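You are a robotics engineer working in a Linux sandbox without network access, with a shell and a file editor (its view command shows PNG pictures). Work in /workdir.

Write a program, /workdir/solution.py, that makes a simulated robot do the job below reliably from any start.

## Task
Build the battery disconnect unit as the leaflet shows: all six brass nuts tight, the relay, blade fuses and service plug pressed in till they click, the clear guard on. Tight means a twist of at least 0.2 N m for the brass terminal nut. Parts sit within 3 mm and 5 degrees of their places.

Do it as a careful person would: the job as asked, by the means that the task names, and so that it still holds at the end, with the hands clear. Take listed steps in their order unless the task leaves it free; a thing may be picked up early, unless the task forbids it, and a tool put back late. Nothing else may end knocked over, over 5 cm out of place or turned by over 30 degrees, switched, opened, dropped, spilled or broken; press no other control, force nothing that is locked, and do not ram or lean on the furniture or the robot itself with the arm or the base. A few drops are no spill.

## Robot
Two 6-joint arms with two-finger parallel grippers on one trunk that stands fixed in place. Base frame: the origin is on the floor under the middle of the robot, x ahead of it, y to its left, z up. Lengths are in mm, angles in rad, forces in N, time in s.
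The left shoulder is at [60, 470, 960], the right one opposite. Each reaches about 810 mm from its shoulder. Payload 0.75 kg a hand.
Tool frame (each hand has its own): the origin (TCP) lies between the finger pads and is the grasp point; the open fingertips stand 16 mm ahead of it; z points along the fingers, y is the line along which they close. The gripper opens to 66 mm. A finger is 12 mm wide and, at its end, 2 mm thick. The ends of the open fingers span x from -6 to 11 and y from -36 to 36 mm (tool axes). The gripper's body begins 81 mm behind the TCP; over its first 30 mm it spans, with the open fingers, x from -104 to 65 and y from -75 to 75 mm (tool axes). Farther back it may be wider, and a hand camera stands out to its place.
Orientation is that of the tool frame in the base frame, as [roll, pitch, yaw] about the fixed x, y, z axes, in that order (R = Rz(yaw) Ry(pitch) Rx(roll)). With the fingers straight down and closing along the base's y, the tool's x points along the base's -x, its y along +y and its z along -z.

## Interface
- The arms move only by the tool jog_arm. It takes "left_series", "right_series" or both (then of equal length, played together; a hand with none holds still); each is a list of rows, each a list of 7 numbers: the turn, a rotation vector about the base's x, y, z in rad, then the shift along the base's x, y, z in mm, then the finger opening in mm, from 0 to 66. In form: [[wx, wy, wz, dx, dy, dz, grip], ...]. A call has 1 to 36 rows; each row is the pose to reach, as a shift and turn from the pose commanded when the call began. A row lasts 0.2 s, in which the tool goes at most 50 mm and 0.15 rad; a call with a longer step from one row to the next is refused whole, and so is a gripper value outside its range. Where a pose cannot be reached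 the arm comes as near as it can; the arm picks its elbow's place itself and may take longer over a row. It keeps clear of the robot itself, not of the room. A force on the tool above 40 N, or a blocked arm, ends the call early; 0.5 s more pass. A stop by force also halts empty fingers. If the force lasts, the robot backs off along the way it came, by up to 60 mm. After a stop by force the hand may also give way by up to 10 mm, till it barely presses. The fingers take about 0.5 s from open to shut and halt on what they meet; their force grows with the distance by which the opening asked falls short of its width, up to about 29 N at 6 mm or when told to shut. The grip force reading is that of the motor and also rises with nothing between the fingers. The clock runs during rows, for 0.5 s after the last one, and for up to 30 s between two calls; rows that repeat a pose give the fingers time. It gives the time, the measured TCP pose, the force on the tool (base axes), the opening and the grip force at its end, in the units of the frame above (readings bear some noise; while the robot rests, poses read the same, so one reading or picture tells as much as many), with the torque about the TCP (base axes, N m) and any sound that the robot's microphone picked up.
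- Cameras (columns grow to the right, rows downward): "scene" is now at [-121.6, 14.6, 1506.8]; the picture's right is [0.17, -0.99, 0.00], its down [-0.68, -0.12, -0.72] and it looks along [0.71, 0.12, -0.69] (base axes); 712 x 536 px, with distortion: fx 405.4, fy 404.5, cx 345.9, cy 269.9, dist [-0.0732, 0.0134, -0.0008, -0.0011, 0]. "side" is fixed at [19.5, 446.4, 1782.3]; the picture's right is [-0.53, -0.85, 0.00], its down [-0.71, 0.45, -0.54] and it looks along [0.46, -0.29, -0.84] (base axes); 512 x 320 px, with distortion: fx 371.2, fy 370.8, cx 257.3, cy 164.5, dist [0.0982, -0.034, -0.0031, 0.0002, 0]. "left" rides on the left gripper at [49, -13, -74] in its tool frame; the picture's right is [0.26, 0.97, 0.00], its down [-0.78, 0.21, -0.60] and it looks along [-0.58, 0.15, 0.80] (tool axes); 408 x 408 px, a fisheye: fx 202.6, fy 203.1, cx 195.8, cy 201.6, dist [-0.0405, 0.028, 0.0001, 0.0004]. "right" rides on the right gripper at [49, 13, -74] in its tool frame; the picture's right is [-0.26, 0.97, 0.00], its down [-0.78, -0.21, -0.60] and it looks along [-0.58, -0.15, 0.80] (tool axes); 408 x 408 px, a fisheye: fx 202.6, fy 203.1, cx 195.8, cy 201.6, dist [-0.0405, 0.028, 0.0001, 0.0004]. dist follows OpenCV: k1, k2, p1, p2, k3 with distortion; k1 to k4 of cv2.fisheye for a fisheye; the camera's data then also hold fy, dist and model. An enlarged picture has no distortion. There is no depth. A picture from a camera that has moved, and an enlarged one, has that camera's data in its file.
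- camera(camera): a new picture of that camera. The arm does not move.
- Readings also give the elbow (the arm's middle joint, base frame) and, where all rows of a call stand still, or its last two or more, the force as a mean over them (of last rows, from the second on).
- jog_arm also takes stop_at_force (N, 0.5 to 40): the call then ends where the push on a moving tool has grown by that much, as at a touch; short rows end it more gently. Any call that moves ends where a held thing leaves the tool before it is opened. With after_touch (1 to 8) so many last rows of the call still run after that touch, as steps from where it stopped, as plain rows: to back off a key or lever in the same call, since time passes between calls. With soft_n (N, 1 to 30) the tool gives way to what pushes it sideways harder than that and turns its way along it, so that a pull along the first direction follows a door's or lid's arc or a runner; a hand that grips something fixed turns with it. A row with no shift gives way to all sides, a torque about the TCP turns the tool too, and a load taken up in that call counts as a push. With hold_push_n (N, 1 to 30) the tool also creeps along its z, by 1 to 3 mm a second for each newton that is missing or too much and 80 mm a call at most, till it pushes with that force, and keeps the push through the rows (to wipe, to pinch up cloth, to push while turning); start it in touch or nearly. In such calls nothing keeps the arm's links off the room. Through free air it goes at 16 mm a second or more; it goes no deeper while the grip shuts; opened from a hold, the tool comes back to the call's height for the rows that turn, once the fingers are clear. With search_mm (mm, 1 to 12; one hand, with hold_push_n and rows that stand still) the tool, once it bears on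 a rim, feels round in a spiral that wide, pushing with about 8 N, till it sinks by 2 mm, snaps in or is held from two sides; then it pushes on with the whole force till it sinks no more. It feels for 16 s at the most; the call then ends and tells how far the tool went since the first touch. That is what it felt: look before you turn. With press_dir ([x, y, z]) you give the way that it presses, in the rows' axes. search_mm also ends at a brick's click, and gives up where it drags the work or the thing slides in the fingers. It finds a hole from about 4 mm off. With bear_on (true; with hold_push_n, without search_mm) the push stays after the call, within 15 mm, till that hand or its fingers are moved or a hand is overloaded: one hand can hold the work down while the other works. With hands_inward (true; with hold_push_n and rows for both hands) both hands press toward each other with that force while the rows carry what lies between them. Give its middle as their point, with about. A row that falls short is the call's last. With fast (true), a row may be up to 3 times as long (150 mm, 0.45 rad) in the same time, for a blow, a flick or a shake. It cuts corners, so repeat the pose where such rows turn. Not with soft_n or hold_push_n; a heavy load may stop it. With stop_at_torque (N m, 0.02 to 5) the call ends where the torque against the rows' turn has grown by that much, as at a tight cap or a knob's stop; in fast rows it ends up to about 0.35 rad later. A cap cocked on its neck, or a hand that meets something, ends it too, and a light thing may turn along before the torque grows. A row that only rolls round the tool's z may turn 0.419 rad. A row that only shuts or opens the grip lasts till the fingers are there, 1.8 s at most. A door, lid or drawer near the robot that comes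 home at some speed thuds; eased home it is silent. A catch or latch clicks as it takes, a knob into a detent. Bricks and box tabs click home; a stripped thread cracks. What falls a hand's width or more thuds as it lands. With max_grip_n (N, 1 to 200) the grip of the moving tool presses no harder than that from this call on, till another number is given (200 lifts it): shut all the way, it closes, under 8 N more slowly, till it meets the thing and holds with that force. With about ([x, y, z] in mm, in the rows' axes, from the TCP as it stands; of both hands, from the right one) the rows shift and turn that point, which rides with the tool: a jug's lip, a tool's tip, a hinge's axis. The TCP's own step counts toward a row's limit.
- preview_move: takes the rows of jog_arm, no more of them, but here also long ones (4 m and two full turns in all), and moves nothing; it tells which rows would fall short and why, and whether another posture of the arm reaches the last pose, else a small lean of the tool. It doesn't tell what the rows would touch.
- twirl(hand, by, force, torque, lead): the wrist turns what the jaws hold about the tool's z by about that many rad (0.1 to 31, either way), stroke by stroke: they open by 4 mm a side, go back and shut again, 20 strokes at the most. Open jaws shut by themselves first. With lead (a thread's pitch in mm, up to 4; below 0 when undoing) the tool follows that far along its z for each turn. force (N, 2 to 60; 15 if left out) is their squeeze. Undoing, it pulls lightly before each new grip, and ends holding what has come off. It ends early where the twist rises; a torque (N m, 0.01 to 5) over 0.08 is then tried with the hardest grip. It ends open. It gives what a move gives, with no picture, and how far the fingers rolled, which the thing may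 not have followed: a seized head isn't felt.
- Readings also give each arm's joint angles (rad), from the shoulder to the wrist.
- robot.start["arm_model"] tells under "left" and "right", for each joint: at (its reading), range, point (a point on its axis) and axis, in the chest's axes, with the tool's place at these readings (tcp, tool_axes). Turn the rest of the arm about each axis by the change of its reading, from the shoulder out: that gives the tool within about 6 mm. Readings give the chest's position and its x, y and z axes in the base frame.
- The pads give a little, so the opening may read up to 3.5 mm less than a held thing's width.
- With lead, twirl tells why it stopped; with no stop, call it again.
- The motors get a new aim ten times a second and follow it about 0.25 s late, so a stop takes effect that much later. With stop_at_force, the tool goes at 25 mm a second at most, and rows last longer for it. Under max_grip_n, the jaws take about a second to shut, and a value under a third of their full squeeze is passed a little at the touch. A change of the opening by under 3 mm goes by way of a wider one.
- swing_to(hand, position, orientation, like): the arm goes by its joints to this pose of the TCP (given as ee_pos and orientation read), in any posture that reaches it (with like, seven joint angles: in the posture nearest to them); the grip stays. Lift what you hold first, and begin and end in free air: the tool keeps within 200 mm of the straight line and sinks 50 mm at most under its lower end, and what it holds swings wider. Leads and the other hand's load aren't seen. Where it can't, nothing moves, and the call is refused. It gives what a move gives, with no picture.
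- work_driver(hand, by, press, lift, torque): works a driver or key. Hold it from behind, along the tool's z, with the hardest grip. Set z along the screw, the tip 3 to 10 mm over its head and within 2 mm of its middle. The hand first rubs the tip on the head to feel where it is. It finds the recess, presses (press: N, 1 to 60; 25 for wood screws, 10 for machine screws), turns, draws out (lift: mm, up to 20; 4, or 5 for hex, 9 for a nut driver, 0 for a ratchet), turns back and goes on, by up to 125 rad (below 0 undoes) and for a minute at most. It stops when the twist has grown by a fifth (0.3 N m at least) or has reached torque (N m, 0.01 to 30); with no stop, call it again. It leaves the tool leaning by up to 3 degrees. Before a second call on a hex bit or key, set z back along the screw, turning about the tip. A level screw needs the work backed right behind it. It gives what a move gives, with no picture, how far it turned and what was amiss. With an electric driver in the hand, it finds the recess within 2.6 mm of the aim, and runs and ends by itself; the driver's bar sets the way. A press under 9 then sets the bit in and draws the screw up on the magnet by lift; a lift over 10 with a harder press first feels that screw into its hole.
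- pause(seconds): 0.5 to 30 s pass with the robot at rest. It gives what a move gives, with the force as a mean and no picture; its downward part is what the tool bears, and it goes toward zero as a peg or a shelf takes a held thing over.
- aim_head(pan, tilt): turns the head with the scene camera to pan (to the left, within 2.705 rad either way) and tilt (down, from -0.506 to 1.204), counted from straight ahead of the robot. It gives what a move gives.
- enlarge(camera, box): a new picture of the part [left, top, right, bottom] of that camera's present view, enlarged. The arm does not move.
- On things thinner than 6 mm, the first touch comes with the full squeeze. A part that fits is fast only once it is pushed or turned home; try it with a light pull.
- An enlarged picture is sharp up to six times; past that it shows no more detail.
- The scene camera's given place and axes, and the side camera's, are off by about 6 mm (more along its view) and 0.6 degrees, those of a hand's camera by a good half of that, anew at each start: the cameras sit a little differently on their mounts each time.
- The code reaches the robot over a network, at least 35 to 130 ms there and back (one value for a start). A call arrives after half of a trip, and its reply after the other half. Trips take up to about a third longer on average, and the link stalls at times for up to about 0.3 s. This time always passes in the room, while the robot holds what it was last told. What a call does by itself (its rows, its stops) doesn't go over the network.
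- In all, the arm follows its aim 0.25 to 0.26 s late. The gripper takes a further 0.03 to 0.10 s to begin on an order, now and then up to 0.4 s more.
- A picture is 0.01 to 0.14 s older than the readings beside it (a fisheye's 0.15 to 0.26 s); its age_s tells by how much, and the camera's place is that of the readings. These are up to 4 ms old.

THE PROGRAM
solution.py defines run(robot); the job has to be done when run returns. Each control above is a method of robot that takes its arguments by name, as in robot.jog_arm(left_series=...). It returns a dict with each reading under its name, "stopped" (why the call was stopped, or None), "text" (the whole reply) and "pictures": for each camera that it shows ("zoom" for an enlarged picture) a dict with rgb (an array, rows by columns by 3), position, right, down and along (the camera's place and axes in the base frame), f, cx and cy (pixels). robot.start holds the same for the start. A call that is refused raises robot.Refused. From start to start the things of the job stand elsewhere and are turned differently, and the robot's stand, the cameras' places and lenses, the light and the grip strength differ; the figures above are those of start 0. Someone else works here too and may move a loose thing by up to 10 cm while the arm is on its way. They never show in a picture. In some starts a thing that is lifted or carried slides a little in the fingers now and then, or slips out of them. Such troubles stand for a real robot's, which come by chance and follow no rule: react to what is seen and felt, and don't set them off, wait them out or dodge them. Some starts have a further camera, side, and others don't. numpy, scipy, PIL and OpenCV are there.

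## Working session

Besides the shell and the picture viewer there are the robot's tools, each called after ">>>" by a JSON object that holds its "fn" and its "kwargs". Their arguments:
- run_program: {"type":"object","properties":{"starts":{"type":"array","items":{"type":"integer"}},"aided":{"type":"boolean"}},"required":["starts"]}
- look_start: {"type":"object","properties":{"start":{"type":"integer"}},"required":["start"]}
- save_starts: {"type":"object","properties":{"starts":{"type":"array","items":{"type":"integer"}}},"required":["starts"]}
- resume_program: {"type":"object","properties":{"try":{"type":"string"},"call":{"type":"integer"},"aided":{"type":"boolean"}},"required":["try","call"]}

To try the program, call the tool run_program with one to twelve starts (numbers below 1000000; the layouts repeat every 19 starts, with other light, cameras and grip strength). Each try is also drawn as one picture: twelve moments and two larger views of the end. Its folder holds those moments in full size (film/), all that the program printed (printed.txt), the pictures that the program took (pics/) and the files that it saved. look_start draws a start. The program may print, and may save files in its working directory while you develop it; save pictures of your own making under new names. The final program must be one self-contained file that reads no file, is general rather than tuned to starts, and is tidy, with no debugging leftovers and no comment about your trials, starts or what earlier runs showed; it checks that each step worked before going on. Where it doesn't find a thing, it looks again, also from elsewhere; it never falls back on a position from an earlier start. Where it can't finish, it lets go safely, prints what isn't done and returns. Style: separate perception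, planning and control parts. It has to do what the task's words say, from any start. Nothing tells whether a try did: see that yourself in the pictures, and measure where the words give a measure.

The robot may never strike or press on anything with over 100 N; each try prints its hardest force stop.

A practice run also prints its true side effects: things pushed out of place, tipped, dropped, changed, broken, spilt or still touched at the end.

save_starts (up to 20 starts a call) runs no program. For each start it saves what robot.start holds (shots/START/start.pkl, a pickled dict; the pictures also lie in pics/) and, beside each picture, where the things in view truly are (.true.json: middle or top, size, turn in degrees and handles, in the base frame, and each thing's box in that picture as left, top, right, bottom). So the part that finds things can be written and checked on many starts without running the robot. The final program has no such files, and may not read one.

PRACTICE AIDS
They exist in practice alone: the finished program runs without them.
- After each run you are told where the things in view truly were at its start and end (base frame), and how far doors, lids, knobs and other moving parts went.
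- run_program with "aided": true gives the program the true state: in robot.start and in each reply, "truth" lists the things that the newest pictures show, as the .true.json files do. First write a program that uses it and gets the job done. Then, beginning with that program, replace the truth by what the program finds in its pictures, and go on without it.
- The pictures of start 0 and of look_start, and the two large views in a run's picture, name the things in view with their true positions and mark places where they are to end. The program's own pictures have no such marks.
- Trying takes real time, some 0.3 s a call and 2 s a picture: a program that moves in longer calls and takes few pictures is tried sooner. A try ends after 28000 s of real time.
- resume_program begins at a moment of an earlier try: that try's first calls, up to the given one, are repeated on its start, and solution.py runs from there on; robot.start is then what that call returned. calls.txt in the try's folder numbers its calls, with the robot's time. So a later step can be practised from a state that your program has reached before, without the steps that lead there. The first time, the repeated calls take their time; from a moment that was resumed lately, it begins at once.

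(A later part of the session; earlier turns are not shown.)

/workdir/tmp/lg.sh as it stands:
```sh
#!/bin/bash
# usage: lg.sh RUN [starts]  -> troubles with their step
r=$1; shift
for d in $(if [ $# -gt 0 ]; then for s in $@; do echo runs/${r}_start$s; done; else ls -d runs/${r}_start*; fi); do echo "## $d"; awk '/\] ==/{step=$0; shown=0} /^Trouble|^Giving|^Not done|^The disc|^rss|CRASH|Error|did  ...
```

```bash
cd /workdir; cat src/d_models.py src/f_world.py
```

```text
from a_geometry import *  # build: drop

# ----------------------------------------------------------------------------
# The things of the job, as the leaflet shows them
# ----------------------------------------------------------------------------
# The chassis' frame: x to the right, y to the back, z up from the bench.

FLOOR = 16.0                        # the top of the chassis' plate
POST_X, POST_Y = (-95.0, 0.0, 95.0), (0.0, 72.0)
POST_TOP, STUD_TOP = (62.2, 59.2, 59.2), (75.2, 75.2, 72.2)
BAR = 3.0                           # the thickness of a terminal bar
SOCKET_Y = -75.0
FUSE_X = {"yellow": 14.0, "green": 40.0, "blue": 66.0}
MAT = 8.0                           # the thickness of a kit's mat


def chassis_pieces():
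    pieces = [box(span(0, 256.5), span(0, 209.5), (-3.8, 11), "steel"), box(span(0, 267.6), span(0, 217.6), (11, FLOOR), "black", 1.5)]
    pieces += [box(span(0, 267.6), y, (13, 25.8), "black", 1.5) for y in ((-37, -32), (103.8, 108.8))]
    pieces += [box(span(x, 5), (-37, 108.8), (13, 25.8), "black", 1.5) for x in (-131.3, 131.3)]
    for y, colour in zip(POST_Y, ("white", "red")):
        for x, top, stud in zip(POST_X, POST_TOP, STUD_TOP):
            pieces += [drum(x, y, (FLOOR, 25.9), 24.3, colour), drum(x, y, (25.9, 31.3), 24.3, colour, 19.5),
                       drum(x, y, (31.3, top - 13.7), 19.5, colour), drum(x, y, (top - 13.7, top - 7.2), 19.5, colour, 24.3),
                       drum(x, y, (top - 7.2, top), 24.3, colour), disc(x, y, top, 17.7, "brass"),
                       drum(x, y, (top, stud), 6.8, "steel", sides=16)]
    pieces += [box(span(x, 15.4), span(36, 13.4), (FLOOR, 41.6), "slate") for x in (-112.1, 112.1)]
    pieces += [box(span(-26, 29.5), span(SOCKET_Y, 29.5), (FLOOR, 31.5), "slate"), patch(span(-26, 7.2), span(SOCKET_Y, 19.1), 31.5, "hole")]
    for colour, x in FUSE_X.items():
        pieces += [box(span(x, 13.7), span(SOCKET_Y, 32.5), (FLOOR, 31.5), "slate"), patch(span(x, 4.1), span(SOCKET_Y, 23.2), 31.5, "hole"),
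                   patch(span(x, 14), span(-99, 10), FLOOR, colour)]
    pieces += [box(span(108, 27.9), span(SOCKET_Y, 51.9), (FLOOR, 35.5), "orange"), patch(span(108, 11), span(SOCKET_Y, 37), 35.5, "hole")]
    return pieces + [drum(x, SOCKET_Y, (FLOOR, 26.4), 2.6, "steel", sides=8) for x in (-122.1, -62.1)]


def left_tray_pieces():
    holders = [box(span(x, 23.4), span(y, 9.6), (MAT, 23.2), "black") for x in (-80, 80) for y in (-26.3, -12.7)]
    return [box(span(0, 278.5), span(0, 329.5), (-3, MAT), "mat", 2.0)] + holders


def right_tray_pieces():
    pieces = [box(span(0, 279), span(0, 330.3), (-3, MAT), "mat", 2.6)]
    for x in (-104, -32, 32, 104):
        pieces += [box(span(x, 7.6), span(40.7, 29.4), (MAT, 22.3), "black")]
        pieces += [box(span(x, 7.6), span(y, 4.6), (22.3, 25.3), "black") for y in (28.3, 53.1)]
    pieces += [box(span(0, 33.8), span(-34.7, 33.8), (MAT, 21.6), "black"), box(span(80, 29.7), span(-34.7, 55.7), (MAT, 26.7), "black")]
    return pieces + [box(span(x, 17.8), span(-109.7, 35.7), (MAT, 21.6), "black") for x in (-70, 0, 70)]


def drilled_bar(length, width, z, material, pitch=95.0, bore=9.5):
    holes = [disc(x, 0, level, bore, "hole", facing) for x in span(0, pitch) for level, facing in zip(z, (-1, 1))]
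    return [box(span(0, length), span(0, width), z, material)] + holes


def contactor_pieces():
    return [drum(0, 0, (0, 36.2), 41.3, "black"), drum(0, 0, (36.2, 50), 41.5, "cream")] + drilled_bar(118.7, 19.5, (44, 47), "copper")


def sensor_pieces():
    pieces = [box(span(0, 39.4), span(0, 29.8), span(0, 22), "blue", 2.0), patch(span(0, 16.1), span(0, 10.4), 11, "black")]
    return pieces + drilled_bar(118.7, 19.7, span(-3.8, BAR), "copper")


def main_fuse_pieces():
    rings = (((-5.4, 5.4), 25.8, "red"), ((-25.8, -17.3), 26.1, "steel"), ((-17.3, -5.4), 25.6, "white"),
             ((5.4, 17.3), 25.6, "white"), ((17.3, 25.8), 26.1, "steel"))
    return [drum(0, 0, *r).moved(rot_y(math.pi / 2)) for r in rings] + drilled_bar(118.6, 19.7, span(0, BAR), "steel")


def nut_pieces():
    return [drum(0, 0, (5, 16), 27.7, "brass", sides=12), drum(0, 0, (0, 5), 17, "steel"), disc(0, 0, 16, 8.6, "hole"), disc(0, 0, 0, 8.6, "hole", -1)]


def resistor_pieces():
    return [box(span(0, 47.8), span(0, 13.7), (2, 17.4), "brass")] + drilled_bar(72, 17.9, (0, 2), "brass", 60.0, 5.8)


def blades(thickness, inner, outer, length, material):
    return [box(span(0, thickness), y, (0, length), material) for y in ((-outer, -inner), (inner, outer))]


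def relay_pieces():
    pieces = [box(span(0, 27.7), span(0, 27.7), (10.8, 37), "white", 2.2), patch(span(0, 18), span(0, 18), 37, "black")]
    return pieces + blades(6, 1.5, 8.7, 10.8, "steel")


def blade_fuse_pieces(colour):
    pieces = [box(span(0, 7.2), span(0, 28.7), (11.8, 30.2), colour), box(span(0, 8.2), span(0, 28.8), (30.2, 33.8), colour)]
    return pieces + blades(2.6, 2.9, 10.8, 11.8, "steel")


def plug_pieces():
    pieces = [box(span(0, 23.7), span(0, 47.6), (15.8, 35.8), "orange", 3.2), box(span(0, 13.8), span(0, 39.5), (32.8, 55.8), "orange", 3.2)]
    slots = [Piece([(x, y, z) for y, z in ((-11.7, 43), (11.7, 43), (11.7, 49), (-11.7, 49))], "black", face=(np.sign(x), 0, 0)) for x in span(0, 13.8)]
    return pieces + slots + blades(9.8, 4.3, 17.9, 15.8, "copper")


def barrier_pieces():
    return [box(span(0, 223.7), span(0, 3), (0, 64), "cream")]


def guard_top_pieces():
    signs = [Piece([(s * 58.1, s * 14.9, 73.9), (s * 92, s * 14.9, 73.9), (s * 75, -s * 14.9, 73.9)], "yellow", face=UP) for s in (-1, 1)]
    return signs + [box(span(0, 69.6), span(0, 16), (73.6, 94), "orange", 3.0)]


def guard_pieces():
    pieces = guard_top_pieces() + [box(span(0, 254), span(0, 134), (71, 73.8), "clear", edges=False)]
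    for z, material, thickness in (((11.5, 16.6), "orange", 0.2), ((67.6, 72.6), "orange", 0.2), ((0, 71), "clear", 3.0)):
        for s in (-1, 1):
            pieces += [box(span(0, 254.9), sorted((s * 67.5, s * (67.5 - thickness))), z, material, edges=material != "clear"),
                       box(sorted((s * 127.45, s * (127.45 - thickness))), span(0, 135), z, material, edges=material != "clear")]
    return pieces


def finger_pieces(side):
    """A finger of the shut hand, in the tool frame. The inner faces meet at the tips and part toward the palm."""
    sections = ((16, -2.5, 8.5, 0, 1.5), (-40, -23, 23, 6.3, 27), (-53, -27, 31, 7.8, 28), (-60, -25, 31, 8, 28), (-74, -18, 23, 8, 28))
    return [Piece([(x, side * y, z) for z, x0, x1, y0, y1 in pair for x in (x0, x1) for y in (y0, y1)], "finger", edges=False)
            for pair in zip(sections, sections[1:])]


def palm_pieces(side):
    """The rest of the hand: the rail, the wrist, the big camera on its bracket and the small camera."""
    rail = [(s * x, t * y, z) for x, y in ((34, 36), (20, 76)) for s in (-1, 1) for t in (-1, 1) for z in (-98, -76)]
    boxes = (((-34, 34), (-32, 32), (-235, -98)), ((-104, -30), (-23, 23), (-130, -81)), ((32, 66), span(13 if side == "right" else -13, 26), (-98, -66)))
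    return [Piece(rail, "finger", edges=False)] + [box(*b, material, edges=False) for b, material in zip(boxes, ("finger", "finger", "clear"))]


FINGER_SHAPES = {side: Shape(finger_pieces(side)) for side in (-1, 1)}
PALM_SHAPES = {side: Shape(palm_pieces(side)) for side in ("left", "right")}
FOREARM_SHAPE = Shape([box((-35, 35), (-45, 45), (-320, 30), "finger", edges=False)])
UPPER_ARM_SHAPE = Shape([box((-35, 35), (-45, 45), (0, 320), "finger", edges=False), box((0, 95), (-45, 45), (265, 335), "finger", edges=False)])


def hand_bodies(side, T, opening):
    return [Body(PALM_SHAPES[side], T)] + [Body(shape, T @ shift(y=s * opening / 2)) for s, shape in FINGER_SHAPES.items()]


HALF_TURN = rot_z(math.pi)
X_AXIS, Y_AXIS = np.eye(3)[:2]


class Kind:
    """A kind of thing.

    marks: the materials by which it is sought, each with the radius in which it shows.
    turns: the rotations that leave it as it is.  level: it only ever stands upright.
    plain: the pieces that show their colours plainly, if not all do.
    """

    def __init__(self, name, pieces, marks=(), count=1, turns=(HALF_TURN,), level=False, plain=None, weight=0.2):
        self.name, self.shape, self.marks, self.count, self.level = name, Shape(pieces), marks, count, level
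        self.weight = weight
        self.plain = Shape(plain) if plain else self.shape
        self.turns = np.array([np.eye(3), *turns])

    def look_alikes(self, T):
        """Other poses in which its main piece has the same outline."""
        low, high = self.shape.low[0], self.shape.high[0]
        flips = [rot_x(math.pi), rot_y(math.pi)] + [rot_z(math.pi / len(self.turns))] * int(abs((high - low) @ (1, -1, 0)) < 1)
        known, poses = list(self.turns), []
        for R in flips:
            if not self.level and min(norm(R - turn) for turn in known) > 0.1:
                known += list(R @ self.turns)
                poses.append(T @ turned_about(np.eye(4), R, (low + high) / 2))
        return poses

    def nearest(self, T, S):
        """Of the poses that are the same as T by its symmetry, the one nearest to S."""
        return T @ make_pose(self.turns[np.einsum("ij,sij->s", S[:3, :3], T[:3, :3] @ self.turns).argmax()])

    def off(self, T, S):
        """How far two of its poses are apart (mm and rad), allowing for its symmetry."""
        return norm(apply(T, self.shape.middle) - apply(S, self.shape.middle)), norm(difference(self.nearest(T, S), S)[3:])


CHASSIS = Kind("chassis", chassis_pieces(), (("orange", 12), ("red", 90)), turns=(), level=True)
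TRAYS = (Kind("left mat", left_tray_pieces()), Kind("right mat", right_tray_pieces()))
CONTACTOR = Kind("contactor", contactor_pieces(), (("cream", 10), ("copper", 30), ("black", 25)), count=2, weight=0.85)
SENSOR = Kind("current sensor", sensor_pieces(), (("blue", 10), ("copper", 30)))
MAIN_FUSE = Kind("main fuse", main_fuse_pieces(), (("red", 6), ("white", 12)), turns=(HALF_TURN, rot_x(math.pi), rot_y(math.pi)))
NUT = Kind("nut", nut_pieces(), (("brass", 7),), count=6, turns=[rot_z(k * 30 * DEG) for k in range(1, 12)])
BARRIER = Kind("barrier plate", barrier_pieces(), (("cream", 22),), level=True)
RELAY = Kind("relay", relay_pieces(), (("white", 10), ("black", 14)))
RESISTOR = Kind("resistor", resistor_pieces(), (("brass", 10),))
BLADE_FUSES = [Kind(colour + " blade fuse", blade_fuse_pieces(colour), ((colour, 7),)) for colour in FUSE_X]
GUARD = Kind("guard", guard_pieces(), (("orange", 12), ("yellow", 70)), level=True, plain=guard_top_pieces())
PLUG = Kind("service plug", plug_pieces(), (("orange", 12),))
PARTS = [CONTACTOR, SENSOR, MAIN_FUSE, NUT, BARRIER, RELAY, RESISTOR, *BLADE_FUSES, GUARD, PLUG]


class Thing(Body):
    def __init__(self, kind, pose):
        super().__init__(kind.shape, pose)
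        self.kind = kind
        self.place = None       # its place on the chassis, once it is there
from e_search import *  # build: drop

# ----------------------------------------------------------------------------
# Perception: what stands where on the bench
# ----------------------------------------------------------------------------
# The bench's frame lies midway between the two mats: x to the right, y to the back.

USUAL_BENCH_Z = 740.0
TRAY_X = (-305.0, 305.0)
BENCH_X, BENCH_Y = (-610.0, 600.0), (-214.0, 350.0)
LEAFLET = Shape([box((-212, 212), (y, y + 9), (1.73 * (y - 168), 1.73 * (y - 159)), "white", edges=False) for y in range(168, 330, 8)])
TUB = Shape([box((595, 900), (60, 400), (0, 130), "white", edges=False)])
DECK = Shape([box((0, 208), (-780, 780), (0, 892), "clear", edges=False)])      # the robot's own, in the base frame, with the berth that the arms give it


def stitched(tiles, wide):
    """One picture out of enlarged parts of the picture wide, each brought to its brightness."""
    f = float(np.median([t["f"] for t in tiles]))
    corners = np.array([(np.array([(0, 0), t["rgb"].shape[1::-1]]) - (t["cx"], t["cy"])) * f / t["f"] for t in tiles])
    low, size = corners[:, 0].min(0), (corners[:, 1].max(0) - corners[:, 0].min(0)).astype(int)
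    rgb, whole = np.zeros((size[1], size[0], 3), np.uint8), Picture(wide)
    for tile in tiles:
        part = Picture(tile)
        grid = np.stack(np.meshgrid(*(np.linspace(10, n - 10, 30) for n in part.size)), -1)
        there = whole.project(part.pose[:3, 3] + 1000 * part.rays(grid)).reshape(grid.shape)
        gain = np.median((whole.sample(there) + 1) / (part.sample(grid, 4) + 1), (0, 1))
        scale = f / tile["f"]
        warp = np.c_[np.eye(2) * scale, -low - 0.5 - part.centre * scale]
        cv2.warpAffine(np.clip(part.rgb * gain, 1, 255).astype(np.uint8), warp, tuple(size), dst=rgb,
                       flags=cv2.INTER_CUBIC, borderMode=cv2.BORDER_TRANSPARENT)
    return dict(tiles[0], rgb=rgb, f=f, fy=f * tiles[0].get("fy", tiles[0]["f"]) / tiles[0]["f"], cx=-low[0], cy=-low[1])


class World:
    """The bench and the things on it."""

    def __init__(self):
        self.bench_z = USUAL_BENCH_Z
        self.head = self.bench = self.chassis = None
        self.trays, self.furniture, self.things = [], [], []

    def bodies(self, without=()):
        return [b for b in [self.chassis, *self.trays, *self.things] if b is not None and b not in without]

    def move_chassis(self, pose):
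        for thing in self.things:
            if thing.place:
                thing.pose = pose @ inverse(self.chassis.pose) @ thing.pose
        self.chassis.pose = pose

    def of_kind(self, kind):
        return [thing for thing in self.things if thing.kind is kind]

    def ground(self, points):
        """The height of the bench, a mat or the chassis' plate under each point."""
        z = np.full(points.shape[:-1], self.bench_z)
        for body, height in [(tray, MAT) for tray in self.trays] + [(self.chassis, FLOOR)] * (self.chassis is not None):
            local = apply(inverse(body.pose), points)[..., :2]
            z[(np.abs(local) < body.shape.bounds[1, :2]).all(-1)] = self.bench_z + height
        return z

    def on_bench(self, points, margin=0.0):
        x, y = np.moveaxis(apply(inverse(self.bench), points)[..., :2], -1, 0)
        return (x > BENCH_X[0] + margin) & (x < BENCH_X[1] - margin) & (y > BENCH_Y[0] + margin) & (y < BENCH_Y[1] - margin)

    def lowered(self, shape, T, ray):
        """The pose slid along ray till the shape rests on the ground."""
        points = apply(T, shape.points)
        return shift(*ray * (points[:, 2] - self.ground(points)).min() / max(-ray[2], 0.2)) @ T

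    def lay_out(self, picture):
        """Finds the chassis and the mats in the head's picture, and corrects the camera's pose so that they lie level."""
        self.head, colouring = picture.frame, Colouring(picture, self.bench_z)
        x, y, _ = np.moveaxis(colouring.level(self.bench_z, 4), -1, 0)
        logs = colouring.logs[::4, ::4][(x > 380) & (x < 650) & (np.abs(y) < 560) & colouring.valid[::4, ::4]]
        light = logs.mean(1)
        colouring.balance(np.median(logs[(light > np.percentile(light, 78)) & (light < np.percentile(light, 92))], 0))
        self.bench = self._find_mats(colouring)
        self.trays = [Thing(kind, self.bench @ shift(x)) for kind, x in zip(TRAYS, TRAY_X)]
        found = self.candidates(colouring, CHASSIS)
        if not found:
            return None
        self.chassis = found[0][1].expect((3, 3, 25), (1.0 * DEG, 1.0 * DEG, 2 * DEG))
        Fit([(picture, self.chassis)], [self.chassis], [self.chassis], 1500).run((4, 2, 1), search=True)
        seen = self.chassis.pose
        level = make_pose(rot_z(yaw_of(seen)), seen[:3, 3])
        picture.frame.pose = level @ inverse(seen) @ picture.frame.pose
        self.chassis.pose, self.bench_z = level, level[2, 3]
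        self.bench = self._find_mats(colouring)
        for tray, x in zip(self.trays, TRAY_X):
            tray.pose = self.bench @ shift(x)
            Fit([(picture, tray)], [tray.expect((5, 5, 0.5), (1e-3, 1e-3, 1.5 * DEG))], self.bodies(), 800).run((6, 3, 2), search=True)
        bodies = [body.expect((2, 2, 0.02), (1e-5, 1e-5, DEG), make_pose(rot_z(yaw_of(body.pose)), [*body.pose[:2, 3], self.bench_z]))
                  for body in self.bodies()]
        Fit([(picture, body) for body in bodies], [picture.frame.expect(2, 0.2 * DEG)] + bodies, bodies, 2000).run((2, 1))
        left, right = (tray.pose[:3, 3] for tray in self.trays)
        self.bench = make_pose(rot_z(math.atan2(*(right - left)[1::-1])), (left + right) / 2)
        self.furniture = [Body(LEAFLET, self.bench), Body(TUB, self.bench), Body(DECK, np.eye(4))]
        return self.chassis

    def _find_mats(self, colouring):
        """The bench's frame: where two dark rectangles lie in light surroundings."""
        cell, best = 4.0, (-np.inf, None)
        u, v = np.meshgrid(np.arange(-470, 471, cell), np.arange(-190, 191, cell))
        beyond = np.maximum(np.abs(np.abs(u) - TRAY_X[1]) - 140, np.abs(v) - 165)
        kernel = (((beyond < 0) & (beyond > -20)) * 1.0 - ((beyond > 0) & (beyond < 20))).astype(np.float32)
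        dark = np.clip(-colouring.light / 0.4, 0, 1) * 2 - 1
        dark = (dark * colouring.valid * (colouring.saturation < 0.12)).astype(np.float32)
        x, y = np.meshgrid(np.arange(-720, 721, cell), np.arange(-400, 401, cell))
        for yaw in np.arange(-110, -69, 2) * DEG:
            T = make_pose(rot_z(yaw), (530, 0, self.bench_z))
            cells = colouring.picture.project(apply(T, np.stack([x, y, np.full_like(x, MAT)], -1))) / colouring.stride
            match = cv2.matchTemplate(cv2.remap(dark, cells.astype(np.float32), None, cv2.INTER_LINEAR), kernel, cv2.TM_CCORR)
            row, column = np.unravel_index(match.argmax(), match.shape)
            if match.max() > best[0]:
                best = match.max(), T @ shift(x[row, column] - u[0, 0], y[row, column] - v[0, 0])
        return best[1]

    def coloured(self, picture, others):
        """The picture's colouring, balanced where the bench or a mat should show, with what others account for set aside."""
        colouring = Colouring(picture, self.bench_z)
        some = np.s_[::5, ::5]
        ground, logs = colouring.level(self.bench_z, 5).reshape(-1, 3), colouring.logs[some].reshape(-1, 3)
        eye = picture.pose[:3, 3]
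        _, material, index = cast_rays(self.bodies() + self.furniture + others, eye, unit(ground - eye))
        mat = material == MATERIAL["mat"]
        plain = (mat | (index < 0) & self.on_bench(ground, 10)) & colouring.valid[some].ravel()
        logs = (logs + 0.5 * mat[:, None])[plain] if plain.sum() > 20 else logs
        colouring.balance(np.median(logs, 0) + np.percentile(logs.mean(1), 60) - np.median(logs.mean(1)))
        for body in others:
            colouring.claim(body)
        return colouring

    def candidates(self, colouring, kind, others=(), near=None):
        """Likely things of a kind in the picture, as (merit, thing), the best first. near: (point, distance) to which the search keeps."""
        lifted = colouring.level(self.bench_z + MAT + kind.plain.middle[2], 4)
        x, y = np.moveaxis(apply(inverse(self.bench), lifted)[..., :2], -1, 0)
        allowed = self.on_bench(lifted, -15) & ((np.abs(x) > 214) | (y < 165))
        if near:
            allowed &= np.linalg.norm((lifted - near[0])[..., :2], axis=-1) < near[1]
        allowed = cv2.resize(allowed.astype(np.uint8), colouring.valid.shape[::-1], interpolation=cv2.INTER_NEAREST) > 0
        found = []
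        for seed in colouring.seeds(kind, allowed, 4 if near else 2 * kind.count + 8):
            search = self.search_at(colouring, kind, seed)
            guesses = [T for T, mean in search.run(2 if kind.level else 4) if mean > 0.2 or kind is CHASSIS]
            if guesses:
                found.append(self.best_of(kind, guesses, [colouring.picture], list(others), search))
        return sorted(found, key=lambda f: -f[0])

    def search_at(self, colouring, kind, pixel):
        floor_z = self.bench_z if kind is CHASSIS else float(self.ground(colouring.picture.on_level(pixel, self.bench_z + 15))[0])
        return Search(colouring, kind, pixel, floor_z)

    def best_of(self, kind, guesses, pictures, others, search=None):
        """Fits each guess, the best one's look-alikes, and the nearest poses of rest. Gives the merit of the best, and it as a thing."""
        judge = functools.partial(self._judge, kind, pictures, others, search)
        tried = [judge(T) for T in guesses]
        _, merit, best = max(tried, key=lambda t: t[0])
        if (merit > 0.08 or self._by_hand(pictures, best.pose)) and not kind.level:
            tried += [judge(T) for T in kind.look_alikes(best.pose)]
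            for _, _, thing in sorted(tried, key=lambda t: -t[0])[:2]:
                R = thing.pose[:3, :3]
                axis = R[:, np.abs(R[2]).argmax()]
                if abs(axis[2]) > math.cos(28 * DEG):
                    tried.append(judge(turned_about(thing.pose, rotation_between(axis * np.sign(axis[2]), UP), thing.middle()), True))
        return max(tried, key=lambda t: t[0])[1:]

    @staticmethod
    def _by_hand(pictures, T):
        return norm(pictures[-1].pose[:3, 3] - T[:3, 3]) < 450

    def _judge(self, kind, pictures, others, search, start, resting=False):
        """Fits a guess to the pictures' edges. Gives its rank among other guesses, its merit, and the thing."""
        thing, fit, by_hand = Thing(kind, start), None, self._by_hand(pictures, start)
        grounded = kind is not CHASSIS and (resting or not by_hand)
        tilt, yaw = (2 * DEG, 3 * DEG) if kind.level else (1.5 * DEG if resting else 10 * DEG, 10 * DEG)
        for searching, steps in ((True, (1.8, 0.9) if kind.level or by_hand else (0.9,)), (False, (0.6, 0.25) if by_hand else (0.9, 0.3))):
            ray = unit(thing.middle() - (pictures[-1] if grounded else self.head).pose[:3, 3])
            if grounded:
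                thing.pose = self.lowered(kind.shape, thing.pose, ray)
            thing.expect((4, 4, 0.5 if grounded and by_hand else 4), (tilt, tilt, yaw), make_pose(start[:3, :3], thing.pose[:3, 3]) if resting else None)
            thing.weight[:3, :3] -= np.outer(ray, ray) * (1 / 4 ** 2 - 1 / 10 ** 2) * (not grounded)
            fit = Fit([(picture, thing) for picture in pictures], [thing], others + [thing], 250).run(steps, searching, thing.middle())
        if grounded and not by_hand:
            thing.pose = self.lowered(kind.shape, thing.pose, ray)
        quality = np.mean([share for share, count in (fit.quality(picture=picture) for picture in pictures) if count > 10] or [0])
        mean, area = search.mean_evidence(thing.pose) if search else (0.6, 1)
        merit = quality * max(mean, 0) * self._plausible(thing)
        odds = (1.1 if resting else 1) * (0.55 if thing.pose[2, 2] < -0.6 and kind is not MAIN_FUSE else 1)
        thing.debug = quality, mean, fit  # build: drop
        return quality * merit * area ** 0.5 * odds, merit, thing

    def _plausible(self, thing):
        """Near 1 round the kit; less toward the back of the bench, and for a thing that would stick in the leaflet."""
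        x, y, _ = apply(inverse(self.bench), thing.corners()).T
        sunk = max(0, (y - LEAFLET.bounds[0, 1] - 8)[np.abs(x) < 205].max(initial=0)) * (thing.kind is not GUARD)
        return math.exp(-0.5 * (max(0, y.mean() - 230) / 70) ** 2 - 0.5 * (sunk / 8) ** 2)

    def shows(self, picture, thing, others):
        """Whether the picture shows a thing where it is believed to be."""
        seen = Thing(thing.kind, thing.pose).expect(1.5, 2 * DEG)
        quality = Fit([(picture, seen)], [seen], others + [seen], 250).run((1.2, 0.6, 0.3), at=seen.middle()).quality()[0]
        print("   shows", thing.kind.name, "%.2f" % quality) if quality < 0.45 else None  # build: drop
        return quality > 0.25

    def find(self, picture, kinds, others=(), near=None):
        """Seeks the things of these kinds that are missing, and adds those that it finds."""
        known = self.bodies() + list(others)
        colouring = self.coloured(picture, known)
        for least in (0.3, 0.2, 0.12):
            missing = [kind for kind in kinds if len(self.of_kind(kind)) < kind.count]
            found = [c for kind in missing for c in self.candidates(colouring, kind, known, near) if c[0] > least]
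            for merit, thing in sorted(found, key=lambda c: -c[0] * c[1].shape.radius ** 0.5):
                covered = colouring.covered(Body(thing.kind.plain, thing.pose))
                if len(self.of_kind(thing.kind)) < thing.kind.count and colouring.claimed[covered].mean() < 0.4:
                    self.things.append(thing)
                    known.append(thing)
                    colouring.claim(thing)
                    thing.round = least  # build: drop
```

```bash
cd /workdir; cat dev/rig.py; cat dev/offline.py; tmp/lg.sh 031
```

```text
"""helpers for experiments with the real modules"""
import sys,pickle,time,os,glob,io
sys.path[:0]=['/workdir/dev','/workdir/src','/workdir/tmp']
try:
    from k_job import *
except ModuleNotFoundError:
    from j_skills import *
from viz import overlay,label,sheet,plot
np.set_printoptions(precision=2,suppress=True,linewidth=200)
K=np.r_[1,1,1,57.3,57.3,57.3]
def things(r):
    t=r['truth']; return t['things'] if isinstance(t,dict) else t
def _named():
    N={}
    for k in [CHASSIS,*TRAYS,*PARTS]: N['kind '+k.name]=k; N['shape '+k.name]=k.shape
    for p in PLACES: N['place '+p.name]=p
    N['none']=None; N['deck']=DECK; N['leaflet']=LEAFLET; N['tub']=TUB
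    return N
class _P(pickle.Pickler):
    def persistent_id(self,o): return 'none' if isinstance(o,(Fit,Picture)) else self.ids.get(id(o))
class _U(pickle.Unpickler):
    def persistent_load(self,n): return self.named[n]
def checkpoint(w,tag):
    for t in w.world.things+[w.world.chassis]: t.debug=None
    w.eyes.last=None
    N=_named(); N['robot']=w.link.robot; N['holds']=w.planner.holds
    with open(f'ck_{w.link.calls:04d}_{tag}.pkl','wb') as f:
        p=_P(f); p.ids={id(v):k for k,v in N.items() if v is not None}; p.dump(w)
def restore(robot,path):
    w=_restore(robot,path)
    for a in w.arms: a.way=np.where(a.way>0,1.,-1.)
    w.link.__dict__.setdefault("sounds",[])
    return w
def _restore(robot,path):
    path=sorted(glob.glob(path if path[0]=='/' else '/workdir/runs/'+path))[-1]
    with open(path,'rb') as f:
        u=_U(f); u.named=_named(); u.named['robot']=robot; u.named['holds']=functools.cache(Holds); w=u.load()
    if robot is not None and 'left_ee_pos' in robot.start:
        d=max(norm(np.array(robot.start[s+'_ee_pos'])-w.link.readings[s+'_ee_pos']) for s in SIDES)
        if d>0.3: print('RESTORE differs',d)
    return w
_n=[0]
def show(fit,tag,size=360,bodies=None):
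    """saves the overlays of a fit"""
    ims=[]
    for pic in dict.fromkeys(p for p,b in fit.pairs):
        bs=[b for p,b in fit.pairs if p is pic]
        ims.append(label(overlay(pic,bs,fit.scene(pic),size,'all',most=500),tag+' '+' '.join('%.2f/%d'%fit.quality(b,pic) for b in bs[:3])))
    _n[0]+=1; cv2.imwrite(f'f{_n[0]:03d}_{tag.split()[0]}.jpg',np.hstack(ims)[...,::-1])
def snap(pics,tag,size=400):
    ims=[label(cv2.resize(p.rgb,(int(size*p.size[0]/p.size[1]),size),interpolation=cv2.INTER_AREA),tag) for p in pics]
    _n[0]+=1; cv2.imwrite(f'f{_n[0]:03d}_{tag.split()[0]}.jpg',np.hstack(ims)[...,::-1])
def keep_scene(pic,eyes):
    _n[0]+=1; k=1400/pic.size[0]; im=cv2.resize(pic.rgb,None,fx=k,fy=k,interpolation=cv2.INTER_AREA)
    for t in eyes.world.things:
        cv2.polylines(im,[cv2.convexHull((pic.project(t.corners())*k).astype(np.int32))],True,(0,255,255) if t.place else (255,0,255),1)
    cv2.imwrite(f'f{_n[0]:03d}_stock.jpg',im[...,::-1])
def start_number(): return int(os.getcwd().split('start')[-1])
def go(w):
    import resource,traceback
    try: w.run()
    except Exception: traceback.print_exc(file=sys.stdout); print('CRASH')
    print('rss',resource.getrusage(0).ru_maxrss//1024,'cpu %.0f'%time.process_time()); print('\n'*3+' '*2500)
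from rig import *
class FakeArm:
    def __init__(s,side):
        s.side=side; s.chain=Chain(side); s.held=None; s.opening=66
        cam=make_pose(np.array([[.26*(1 if side=='left' else -1),-.78,-.58],[.97,.21*(1 if side=='left' else -1),.15*(1 if side=='left' else -1)],[0,-.6,.8]]),(49,-13 if side=='left' else 13,-74))
        s.model=Calibration(s.chain,cam); s.q=Worker.rest_posture(s)
    def joints(s): return s.q
    def pose(s): return s.model.pose(s.q)
    def width(s): return s.opening
KINDS={k.name:k for k in PARTS}
def world(n):
    d=pickle.load(open(f'/workdir/tmp/det{n}.pkl','rb')); W=World(); A=shift(z=740-d['bench_z'])
    W.bench_z=740.; W.bench=A@d['bench']; W.chassis=Thing(CHASSIS,A@d['chassis']); W.trays=[Thing(k,A@T) for k,T in zip(TRAYS,d['trays'])]
    W.head=Frame(A@d['head']); W.furniture=[Body(s,W.bench) for s in (LEAFLET,TUB)]+[Body(DECK,np.eye(4))]; W.things=[Thing(KINDS[k],A@T) for k,T in d['things']]
    for t in W.things: t.pose=W.lowered(t.shape,t.pose,unit(t.middle()-W.head.pose[:3,3]))
    for t in W.of_kind(RESISTOR):
        if t.pose[2,2]<-.5: t.pose=W.lowered(t.shape,turned_about(t.pose,rot_exp(t.pose[:3,0]*math.pi),t.middle()),-UP)
    return W
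def topview(W,scale=0.42,extra=(),title=''):
    im=np.full((int(760*scale),int(1400*scale),3),235,np.uint8)
    def px(p): p=np.asarray(p); return np.round(16*scale*np.stack([700-p[...,1],900-p[...,0]],-1)).astype(np.int32)
    cv2.polylines(im,[px(apply(W.bench,[(BENCH_X[0],BENCH_Y[0],0),(BENCH_X[1],BENCH_Y[0],0),(BENCH_X[1],BENCH_Y[1],0),(BENCH_X[0],BENCH_Y[1],0)]))],True,(0,0,0),1,cv2.LINE_AA,4)
    names=list(COLOURS); ps=[(apply(b.pose,p.points),COLOURS[names[p.material]] if names[p.material]!='mat' else (170,175,185)) for b in W.bodies()+W.furniture+list(extra) for p in b.shape.pieces]
    for P,c in sorted(ps,key=lambda t:t[0][:,2].max()): cv2.fillConvexPoly(im,cv2.convexHull(px(P)),c,cv2.LINE_AA,4)
    for y in (470,-470):
        for r in (575,700): cv2.circle(im,tuple(px((60,y,0))),int(16*scale*r),(255,0,255),1,cv2.LINE_AA,4)
    return label(im,title)
## runs/031_start1
[167 289s c38 f18] == back contactor
   the right hand did not get to where it was sent. [174 302s c39 f20]
   the contactor is not where it was. [194 324s c42 f24]
   [226 358s c46 f33] did not fit
   the right hand did not get to where it was sent. [240 390s c47 f36]
   the right hand did not get to where it was sent. [280 442s c49 f44]
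      ! 313 jog_arm None stopped in row 8 (right hand): the held thing left the tool; the commanded pose is now the measured one
   Trouble: the contactor slipped from the right hand.
[646 907s c74 f126] == guard
   the left hand did not get to where it was sent. [655 924s c74 f128]
   the left hand did not get to where it was sent. [686 961s c77 f134]
   the guard slipped from the left hand. [712 986s c80 f138]
   the guard does not sit in its place. [753 1021s c83 f146]
   the left hand did not get to where it was sent. [783 1047s c86 f152]
   the right hand did not get to where it was sent. [816 1075s c89 f159]
   Giving up: the step failed again and again.
   Not done: guard, service plug.
   rss 394 cpu 89
## runs/031_start12
[80 125s c26 f0] == chassis
   the main fuse slipped from the right hand. [119 183s c33 f9]
[282 423s c51 f35] == front contactor
   the contactor is not where it was. [285 429s c51 f37]
[613 854s c72 f107] == service plug
   The disconnect unit is built.
   rss 413 cpu 75
## runs/031_start2
[309 430s c48 f49] == relay
   the relay did not go in. [352 507s c49 f58]
[545 723s c61 f100] == service plug
   the service plug does not sit in its place. [571 758s c62 f106]
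   the service plug is not where it was. [598 772s c65 f110]
   the service plug is not where it was. [625 788s c68 f114]
   the service plug is not where it was. [652 804s c71 f118]
   the service plug is not where it was. [679 822s c74 f122]
   the service plug is not where it was. [709 841s c77 f127]
   Giving up: the step failed again and again.
   Not done: service plug.
   rss 415 cpu 77
## runs/031_start3
[220 361s c44 f30] == main fuse
   the main fuse is not where it was. [224 364s c45 f32]
[279 429s c49 f44] == current sensor
      ! 289 jog_arm None stopped in row 21 (right hand): the held thing left the tool; the commanded pose is now the measured one
   Trouble: the current sensor slipped from the right hand.
[329 480s c53 f55] == barrier plate
   the left hand did not get to where it was sent. [343 502s c54 f59]
   the barrier plate is not where it was. [374 544s c59 f68]
   the barrier plate is not where it was. [394 566s c62 f73]
   the barrier plate is not where it was. [412 586s c63 f77]
   the barrier plate is not where it was. [430 607s c66 f81]
   the barrier plate is not where it was. [448 628s c68 f85]
   Giving up: the step failed again and again.
   Not done: barrier plate, relay, resistor, yellow blade fuse, green blade fuse, blue blade fuse, guard, service plug.
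   rss 401 cpu 69
## runs/031_start4
[751 1332s c60 f87] == front right nut tight
      ! 797 jog_arm None stopped in row 36 (right hand): the held thing left the tool; the commanded pose is now the measured one
[1025 1751s c76 f139] == guard
   the left hand did not get to where it was sent. [1042 1779s c78 f143]
   the left hand did not get to where it was sent. [1082 1831s c81 f151]
   the left hand did not get to where it was sent. [1122 1874s c85 f159]
   the left hand did not get to where it was sent. [1163 1928s c90 f167]
   the guard is not where it was. [1191 1954s c93 f173]
   the left hand did not get to where it was sent. [1225 1990s c96 f179]
   Giving up: the step failed again and again.
   Not done: guard, service plug.
   rss 415 cpu 97
## runs/031_start5
[256 456s c44 f38] == main fuse
      ! 268 jog_arm None stopped in row 5 (right hand): the force on the tool passed its limit at 40 N (the readings are from after t
[432 723s c54 f79] == green blade fuse
   the green blade fuse is not where it was. [436 731s c55 f81]
[501 812s c59 f95] == guard
   the guard is not where it was. [506 823s c59 f97]
   the left hand did not get to where it was sent. [537 858s c62 f103]
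   there is no way to get the guard into its place. [727 1033s c75 f148]
   there is no way to get the guard into its place. [905 1189s c87 f191]
   there is no way to get the guard into its place. [1081 1344s c100 f234]
   there is no way to get the guard into its place. [1263 1505s c112 f277]
   Giving up: the step failed again and again.
   Not done: guard, service plug.
   rss 396 cpu 112
## runs/031_start6
[725 1340s c52 f72] == front right nut
   [744 1365s c55 f79] did not fit
   the nut slipped from the left hand. [750 1379s c55 f80]
[854 1563s c59 f90] == barrier plate
   the barrier plate does not sit in its place. [882 1604s c61 f96]
   the barrier plate is not where it was. [901 1620s c63 f100]
   the barrier plate is not where it was. [920 1635s c65 f104]
   the barrier plate is not where it was. [939 1650s c67 f108]
   the barrier plate is not where it was. [958 1665s c69 f112]
   the barrier plate is not where it was. [977 1681s c72 f116]
   Giving up: the step failed again and again.
   Not done: barrier plate, relay, resistor, yellow blade fuse, green blade fuse, blue blade fuse, guard, service plug.
   rss 386 cpu 72
## runs/031_start7
[75 125s c25 f0] == chassis
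   the relay is not where it was. [94 148s c28 f5]
   the relay is not where it was. [115 170s c33 f9]
[419 582s c62 f76] == yellow blade fuse
   [436 616s c63 f81] did not fit
[591 839s c75 f117] == service plug
   the service plug does not sit in its place. [615 885s c76 f123]
   the service plug is not where it was. [634 901s c79 f127]
   the service plug is not where it was. [653 917s c82 f131]
   the service plug is not where it was. [672 933s c84 f135]
   the service plug is not where it was. [691 950s c87 f139]
   the service plug is not where it was. [710 965s c89 f143]
   Giving up: the step failed again and again.
   Not done: service plug.
   rss 411 cpu 89
```

```bash
cd /workdir; sed -n 50,108p src/i_planning.py
```

```text
                old[better] = new[better]
        for move in (move for move in shunned if move.thing is thing):
            a = self.arms.index(move.arm)
            best.costs[a, np.einsum("ij,hij->h", (thing.pose @ move.pick)[:3, :3], best.tools[a, :, :3, :3]) > 2.85] += 4
        return best

    def ends(self, place, chassis, relief):
        """For each arm and hold: what it costs to put a thing into its place with the chassis at this pose, and by which of its turns."""
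        goals = np.array([chassis @ place.pose @ make_pose(turn) for turn in place.kind.turns])
        costs = np.array([self._ways(place.kind, T @ self.holds(place.kind).poses, relief, (3.0,), place.depth + 15).costs for T in goals])
        return 1.3 * costs.min(0), goals[costs.argmin(0)]

    def _at_rest(self, kind, R):
        """For each arm and hold: about what it costs on the bare bench, when a thing lies turned by R."""
        holds, costs = self.holds(kind), np.full((len(self.arms), len(self.holds(kind).poses)), np.inf)
        tools = shift(500, 0, self.world.bench_z) @ self._lying(kind, R) @ holds.poses
        usable, bare = from_above(tools), Relief([], self.world.bench_z)
        for arm, row in zip(self.arms, costs):
            row[usable] = holds.costs[usable] / 2 + bare.access(arm, tools[usable], holds.widths[usable], (4.5,))[0]
        return costs, slant_cost(tools)

    def _with_regrasp(self, kind, ends):
        """The costs of ends, where the same arm may set the thing down once more on the way."""
        options = [ends]
        for R in RESTS[kind]:
            there = sum(self._at_rest(kind, R))
            options.append(there + (there + ends).min(1, keepdims=True) + self.REGRASP + 1)
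        return np.min(options, 0)

    def _move(self, thing, starts, way, goal, final):
        holds, (a, h) = self.holds(thing.kind), np.unravel_index(way, starts.costs.shape)
        return Move(thing, self.arms[a], inverse(thing.pose) @ starts.tools[a, h], holds.poses[h], holds.widths[h], starts.openings[a, h], goal, final)

    def _chain(self, thing, place, shunned, ignored=()):
        """The cost of the cheapest chain of moves that takes the thing to its place, and the first of them."""
        relief = self.relief([thing, *ignored])
        ends, goals = self.ends(place, self.world.chassis.pose, relief)
        for skewed in (False, True):
            starts = self._starts(thing, relief, shunned, skewed)
            direct = starts.costs + ends
            best = direct.min(), self._move(thing, starts, direct.argmin(), goals.reshape(-1, 4, 4)[direct.argmin()], True)
            for regrasps in (1, 2):
                if best[0] > regrasps * (self.REGRASP + 2):
                    onward = ends if regrasps == 1 else self._with_regrasp(thing.kind, ends)
                    cost, move = self._to_rest(thing, starts, onward, bound=best[0] - self.REGRASP)
                    best = (cost + self.REGRASP, move) if move else best
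            if best[0] < self.DEAR:
                break
        return best if best[0] < np.inf else NO_PLAN

    def next_move(self, thing, place, shunned=()):
        """The next move toward having the thing in its place, which may be to take another one out of the way; or None."""
        cost, move = self._chain(thing, place, shunned)
        self.cost = cost  # build: drop
        if cost > self.DEAR:
            centres = np.array([thing.middle(), apply(self.world.chassis.pose @ place.pose, thing.shape.middle)])
            apart = {other: np.linalg.norm(centres - other.middle(), axis=1).min() for other in self.world.things if other is not thing and not other.place}
            near = sorted((other for other in apart if apart[other] < 170 + other.shape.radius), key=apart.get)
            for count in range(1, len(near) + 1):
```

```bash
cd /workdir; for s in 1 4; do echo "### $s"; awk '/== guard/{p=1} p' runs/031_start$s/printed.txt | cut -c1-170 | head -48; done
```

```text
### 1
[646 907s c74 f126] == guard
   chassis q 0.56 [0.01 0.01 0.  ]
[647 907s c74 f127] plan 5.0 (True, 'left')
[651 918s c74 f128] take guard left off 0.8 0.2 tilt 37 up 0.0
Trouble: the left hand did not get to where it was sent.
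[655 924s c74 f128] trouble
   chassis q 0.56 [ 0.01 -0.01  0.  ]
   chassis q 0.57 [-0.01  0.01  0.  ]
[671 935s c76 f131] plan 5.1 (True, 'left')
[674 943s c77 f132] take guard left off 0.2 0.1 tilt 37 up 0.0
   at grasp [ 0.8   1.13  0.61  0.16 -0.18 -0.17] width 17.5 16 29.4
   held q 0.48 [ 0.16 -0.42 -0.08  0.07  0.04 -0.41]
   held q 0.42 [ 0.04 -0.08 -0.06  0.06  0.05 -0.01]
Trouble: the left hand did not get to where it was sent.
[686 961s c77 f134] trouble
   chassis q 0.50 [ 0. -0. -0.]
   shows guard 0.05
   gone: guard
   chassis q 0.51 [-0.01  0.    0.  ]
[703 971s c79 f137] plan 2.1 (True, 'left')
[706 978s c80 f138] take guard left off 0.5 0.1 tilt 37 up 0.0
   at grasp [-1.38 -0.36  0.24  0.05  0.05 -0.19] width 17.8 16 28.4
Trouble: the guard slipped from the left hand.
[712 986s c80 f138] trouble
   chassis q 0.50 [ 0.02 -0.01  0.  ]
   shows guard 0.03
   gone: guard
   chassis q 0.51 [-0.01  0.   -0.  ]
[728 994s c82 f141] plan 2.5 (True, 'left')
[731 1002s c82 f142] take guard left off 0.5 0.1 tilt 37 up 0.0
   at grasp [-0.38  0.21 -0.34  0.27  0.07 -0.23] width 17.5 16 28.9
   held q 0.44 [ 0.53 -0.35  1.04  0.25  0.85  0.16]
   held q 0.43 [-0.04 -0.12  0.07  0.08 -0.01  0.05]
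   aim [-0.24  0.18 -0.66 -0.09 -0.23 -0.14] [ 0.22  0.15 -0.64]
   enter 0 9.8 [-0.87  0.26  5.73  0.21  0.09 -0.21] [ 4.7 -3.9  6.5]
   press 2 [ 1.19  1.13  5.64  0.37 -0.51 -0.21] [ 1.5 -2.1 12.3] []
   left q 0.43 [-0.53  4.13  0.27  2.95  0.3  -0.  ]
[753 1021s c83 f146] seated guard True [-2.84  0.71  5.73  0.07  2.44 -0.23] []
Trouble: the guard does not sit in its place.
[753 1021s c83 f146] trouble
   chassis q 0.50 [ 0. -0. -0.]
   chassis q 0.50 [-0.01  0.   -0.  ]
[769 1029s c85 f149] plan 2.3 (True, 'left')
[772 1036s c86 f150] take guard left off 0.2 0.2 tilt 35 up 0.0
   at grasp [-0.78  0.65 -0.72  0.15  0.04 -0.19] width 17.5 16 29.4
   held q 0.44 [-0.22  0.19 -0.01 -0.19 -0.03 -0.09]
   held q 0.43 [-0.02 -0.06  0.09 -0.01  0.01  0.1 ]
Trouble: the left hand did not get to where it was sent.
### 4
[1025 1751s c76 f139] == guard
   chassis q 0.55 [0.   0.01 0.  ]
[1026 1751s c76 f140] plan 1.5 (True, 'left')
[1030 1761s c77 f141] take guard left off 1.6 0.2 tilt 27 up 0.0
   at grasp [-0.18  0.4  -0.69  0.17  0.09  0.19] width 17.7 16 26.3
   held q 0.52 [-0.69 -0.19 -0.01 -0.08  0.07  0.2 ]
   held q 0.46 [ 0.15  0.18 -0.13 -0.08  0.16  0.03]
Trouble: the left hand did not get to where it was sent.
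[1042 1779s c78 f143] trouble
   held q 0.46 [ 0.11 -0.13  0.09  0.05 -0.09 -0.12]
   left q 0.45 [-1.14 -0.82  0.46 -0.28  0.46 -0.04]
   chassis q 0.57 [-0.04  0.01 -0.  ]
   chassis q 0.56 [ 0.04 -0.02  0.  ]
[1069 1809s c81 f148] plan 1.7 (True, 'left')
[1072 1815s c81 f149] take guard left off 0.4 0.0 tilt 30 up 0.0
   at grasp [ 0.27  0.22 -0.43 -0.18 -0.18 -0.04] width 17.6 16 26.2
   held q 0.46 [-0.57  0.28  0.1  -0.14 -0.2  -0.02]
   held q 0.45 [-0.22 -0.12 -0.08 -0.08 -0.09  0.04]
Trouble: the left hand did not get to where it was sent.
[1082 1831s c81 f151] trouble
   held q 0.47 [0.28 0.09 0.14 0.05 0.08 0.  ]
   left q 0.44 [-0.63 -0.13  0.52  0.18  0.15  0.09]
   chassis q 0.57 [-0.04  0.01 -0.  ]
   chassis q 0.56 [ 0.04 -0.01  0.  ]
[1107 1848s c84 f156] plan 2.1 (True, 'left')
[1110 1854s c84 f157] take guard left off 0.7 0.1 tilt 22 up 0.0
   at grasp [-0.43 -0.16 -1.05 -0.1  -0.11 -0.13] width 17.5 16 26.1
   held q 0.45 [-0.24 -0.39 -0.23  0.22 -0.09 -0.17]
   held q 0.45 [ 0.9   0.51  0.52 -0.2   0.64  0.05]
Trouble: the left hand did not get to where it was sent.
[1122 1874s c85 f159] trouble
   held q 0.46 [ 0.55 -0.    0.23 -0.07  0.28 -0.12]
   left q 0.43 [-0.54  0.11  0.73 -0.09 -0.12 -0.07]
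   chassis q 0.57 [-0.04  0.01 -0.  ]
   chassis q 0.57 [ 0.04 -0.01  0.  ]
[1149 1906s c88 f164] plan 1.7 (True, 'left')
[1152 1912s c89 f165] take guard left off 0.6 0.1 tilt 30 up 0.0
   at grasp [ 1.11 -0.47  0.1  -0.16 -0.18 -0.14] width 17.6 16 25.7
   held q 0.47 [-1.28  0.6   0.55 -0.43 -0.66  0.  ]
   held q 0.45 [-1.15 -0.4   0.32  0.16 -0.81 -0.15]
Trouble: the left hand did not get to where it was sent.
[1163 1928s c90 f167] trouble
   held q 0.46 [ 0.4   0.2   0.11 -0.04  0.16  0.07]
   left q 0.44 [-0.44  0.13  0.83  0.24 -0.05  0.1 ]
   chassis q 0.57 [-0.04  0.01 -0.  ]
   chassis q 0.57 [ 0.04 -0.01  0.  ]
[1188 1946s c92 f172] plan 2.8 (True, 'left')
Trouble: the guard is not where it was.
```

```bash
cd /workdir; ls runs/031_start4 | grep -v '^f[0-9]' | head -50; sed -n 1030,1045p runs/031_start4/calls.txt | cut -c1-250; ls runs/031_start4/pics | tail -5; du -sh runs; df -h /workdir | tail -1
```

```text
calls.txt
ck_0076_cal.pkl
ck_0142_chassis.pkl
ck_0168_back_contactor.pkl
ck_0193_front_contactor.pkl
ck_0221_main_fuse.pkl
ck_0246_current_sensor.pkl
ck_0268_back_left_nut.pkl
ck_0330_back_left_nut_tight.pkl
ck_0352_back_middle_nut.pkl
ck_0473_back_middle_nut_tight.pkl
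ck_0493_back_right_nut.pkl
ck_0550_back_right_nut_tight.pkl
ck_0590_front_left_nut.pkl
ck_0652_front_left_nut_tight.pkl
ck_0675_front_middle_nut.pkl
ck_0727_front_middle_nut_tight.pkl
ck_0751_front_right_nut.pkl
ck_0807_front_right_nut_tight.pkl
ck_0832_barrier_plate.pkl
ck_0859_relay.pkl
ck_0889_resistor.pkl
ck_0935_yellow_blade_fuse.pkl
ck_0983_green_blade_fuse.pkl
ck_1025_blue_blade_fuse.pkl
film
film.png
pics
printed.txt
solution.py
1030 1761.3 s camera
1031 1763.6 s jog_arm
1032 1764.5 s jog_arm
1033 1765.7 s jog_arm
1034 1766.6 s jog_arm
1035 1768.2 s jog_arm
1036 1768.2 s camera
1037 1768.3 s enlarge
1038 1776.8 s jog_arm
1039 1777.6 s jog_arm
1040 1777.6 s camera
1041 1777.7 s enlarge
1042 1779.0 s jog_arm
1043 1780.5 s jog_arm
1044 1788.8 s jog_arm
1045 1796.5 s jog_arm
996_zoom.png
997_zoom.json
997_zoom.png
999_zoom.json
999_zoom.png
3.0G	runs
/dev/vda        252G  4.6G   77G   6% /
```

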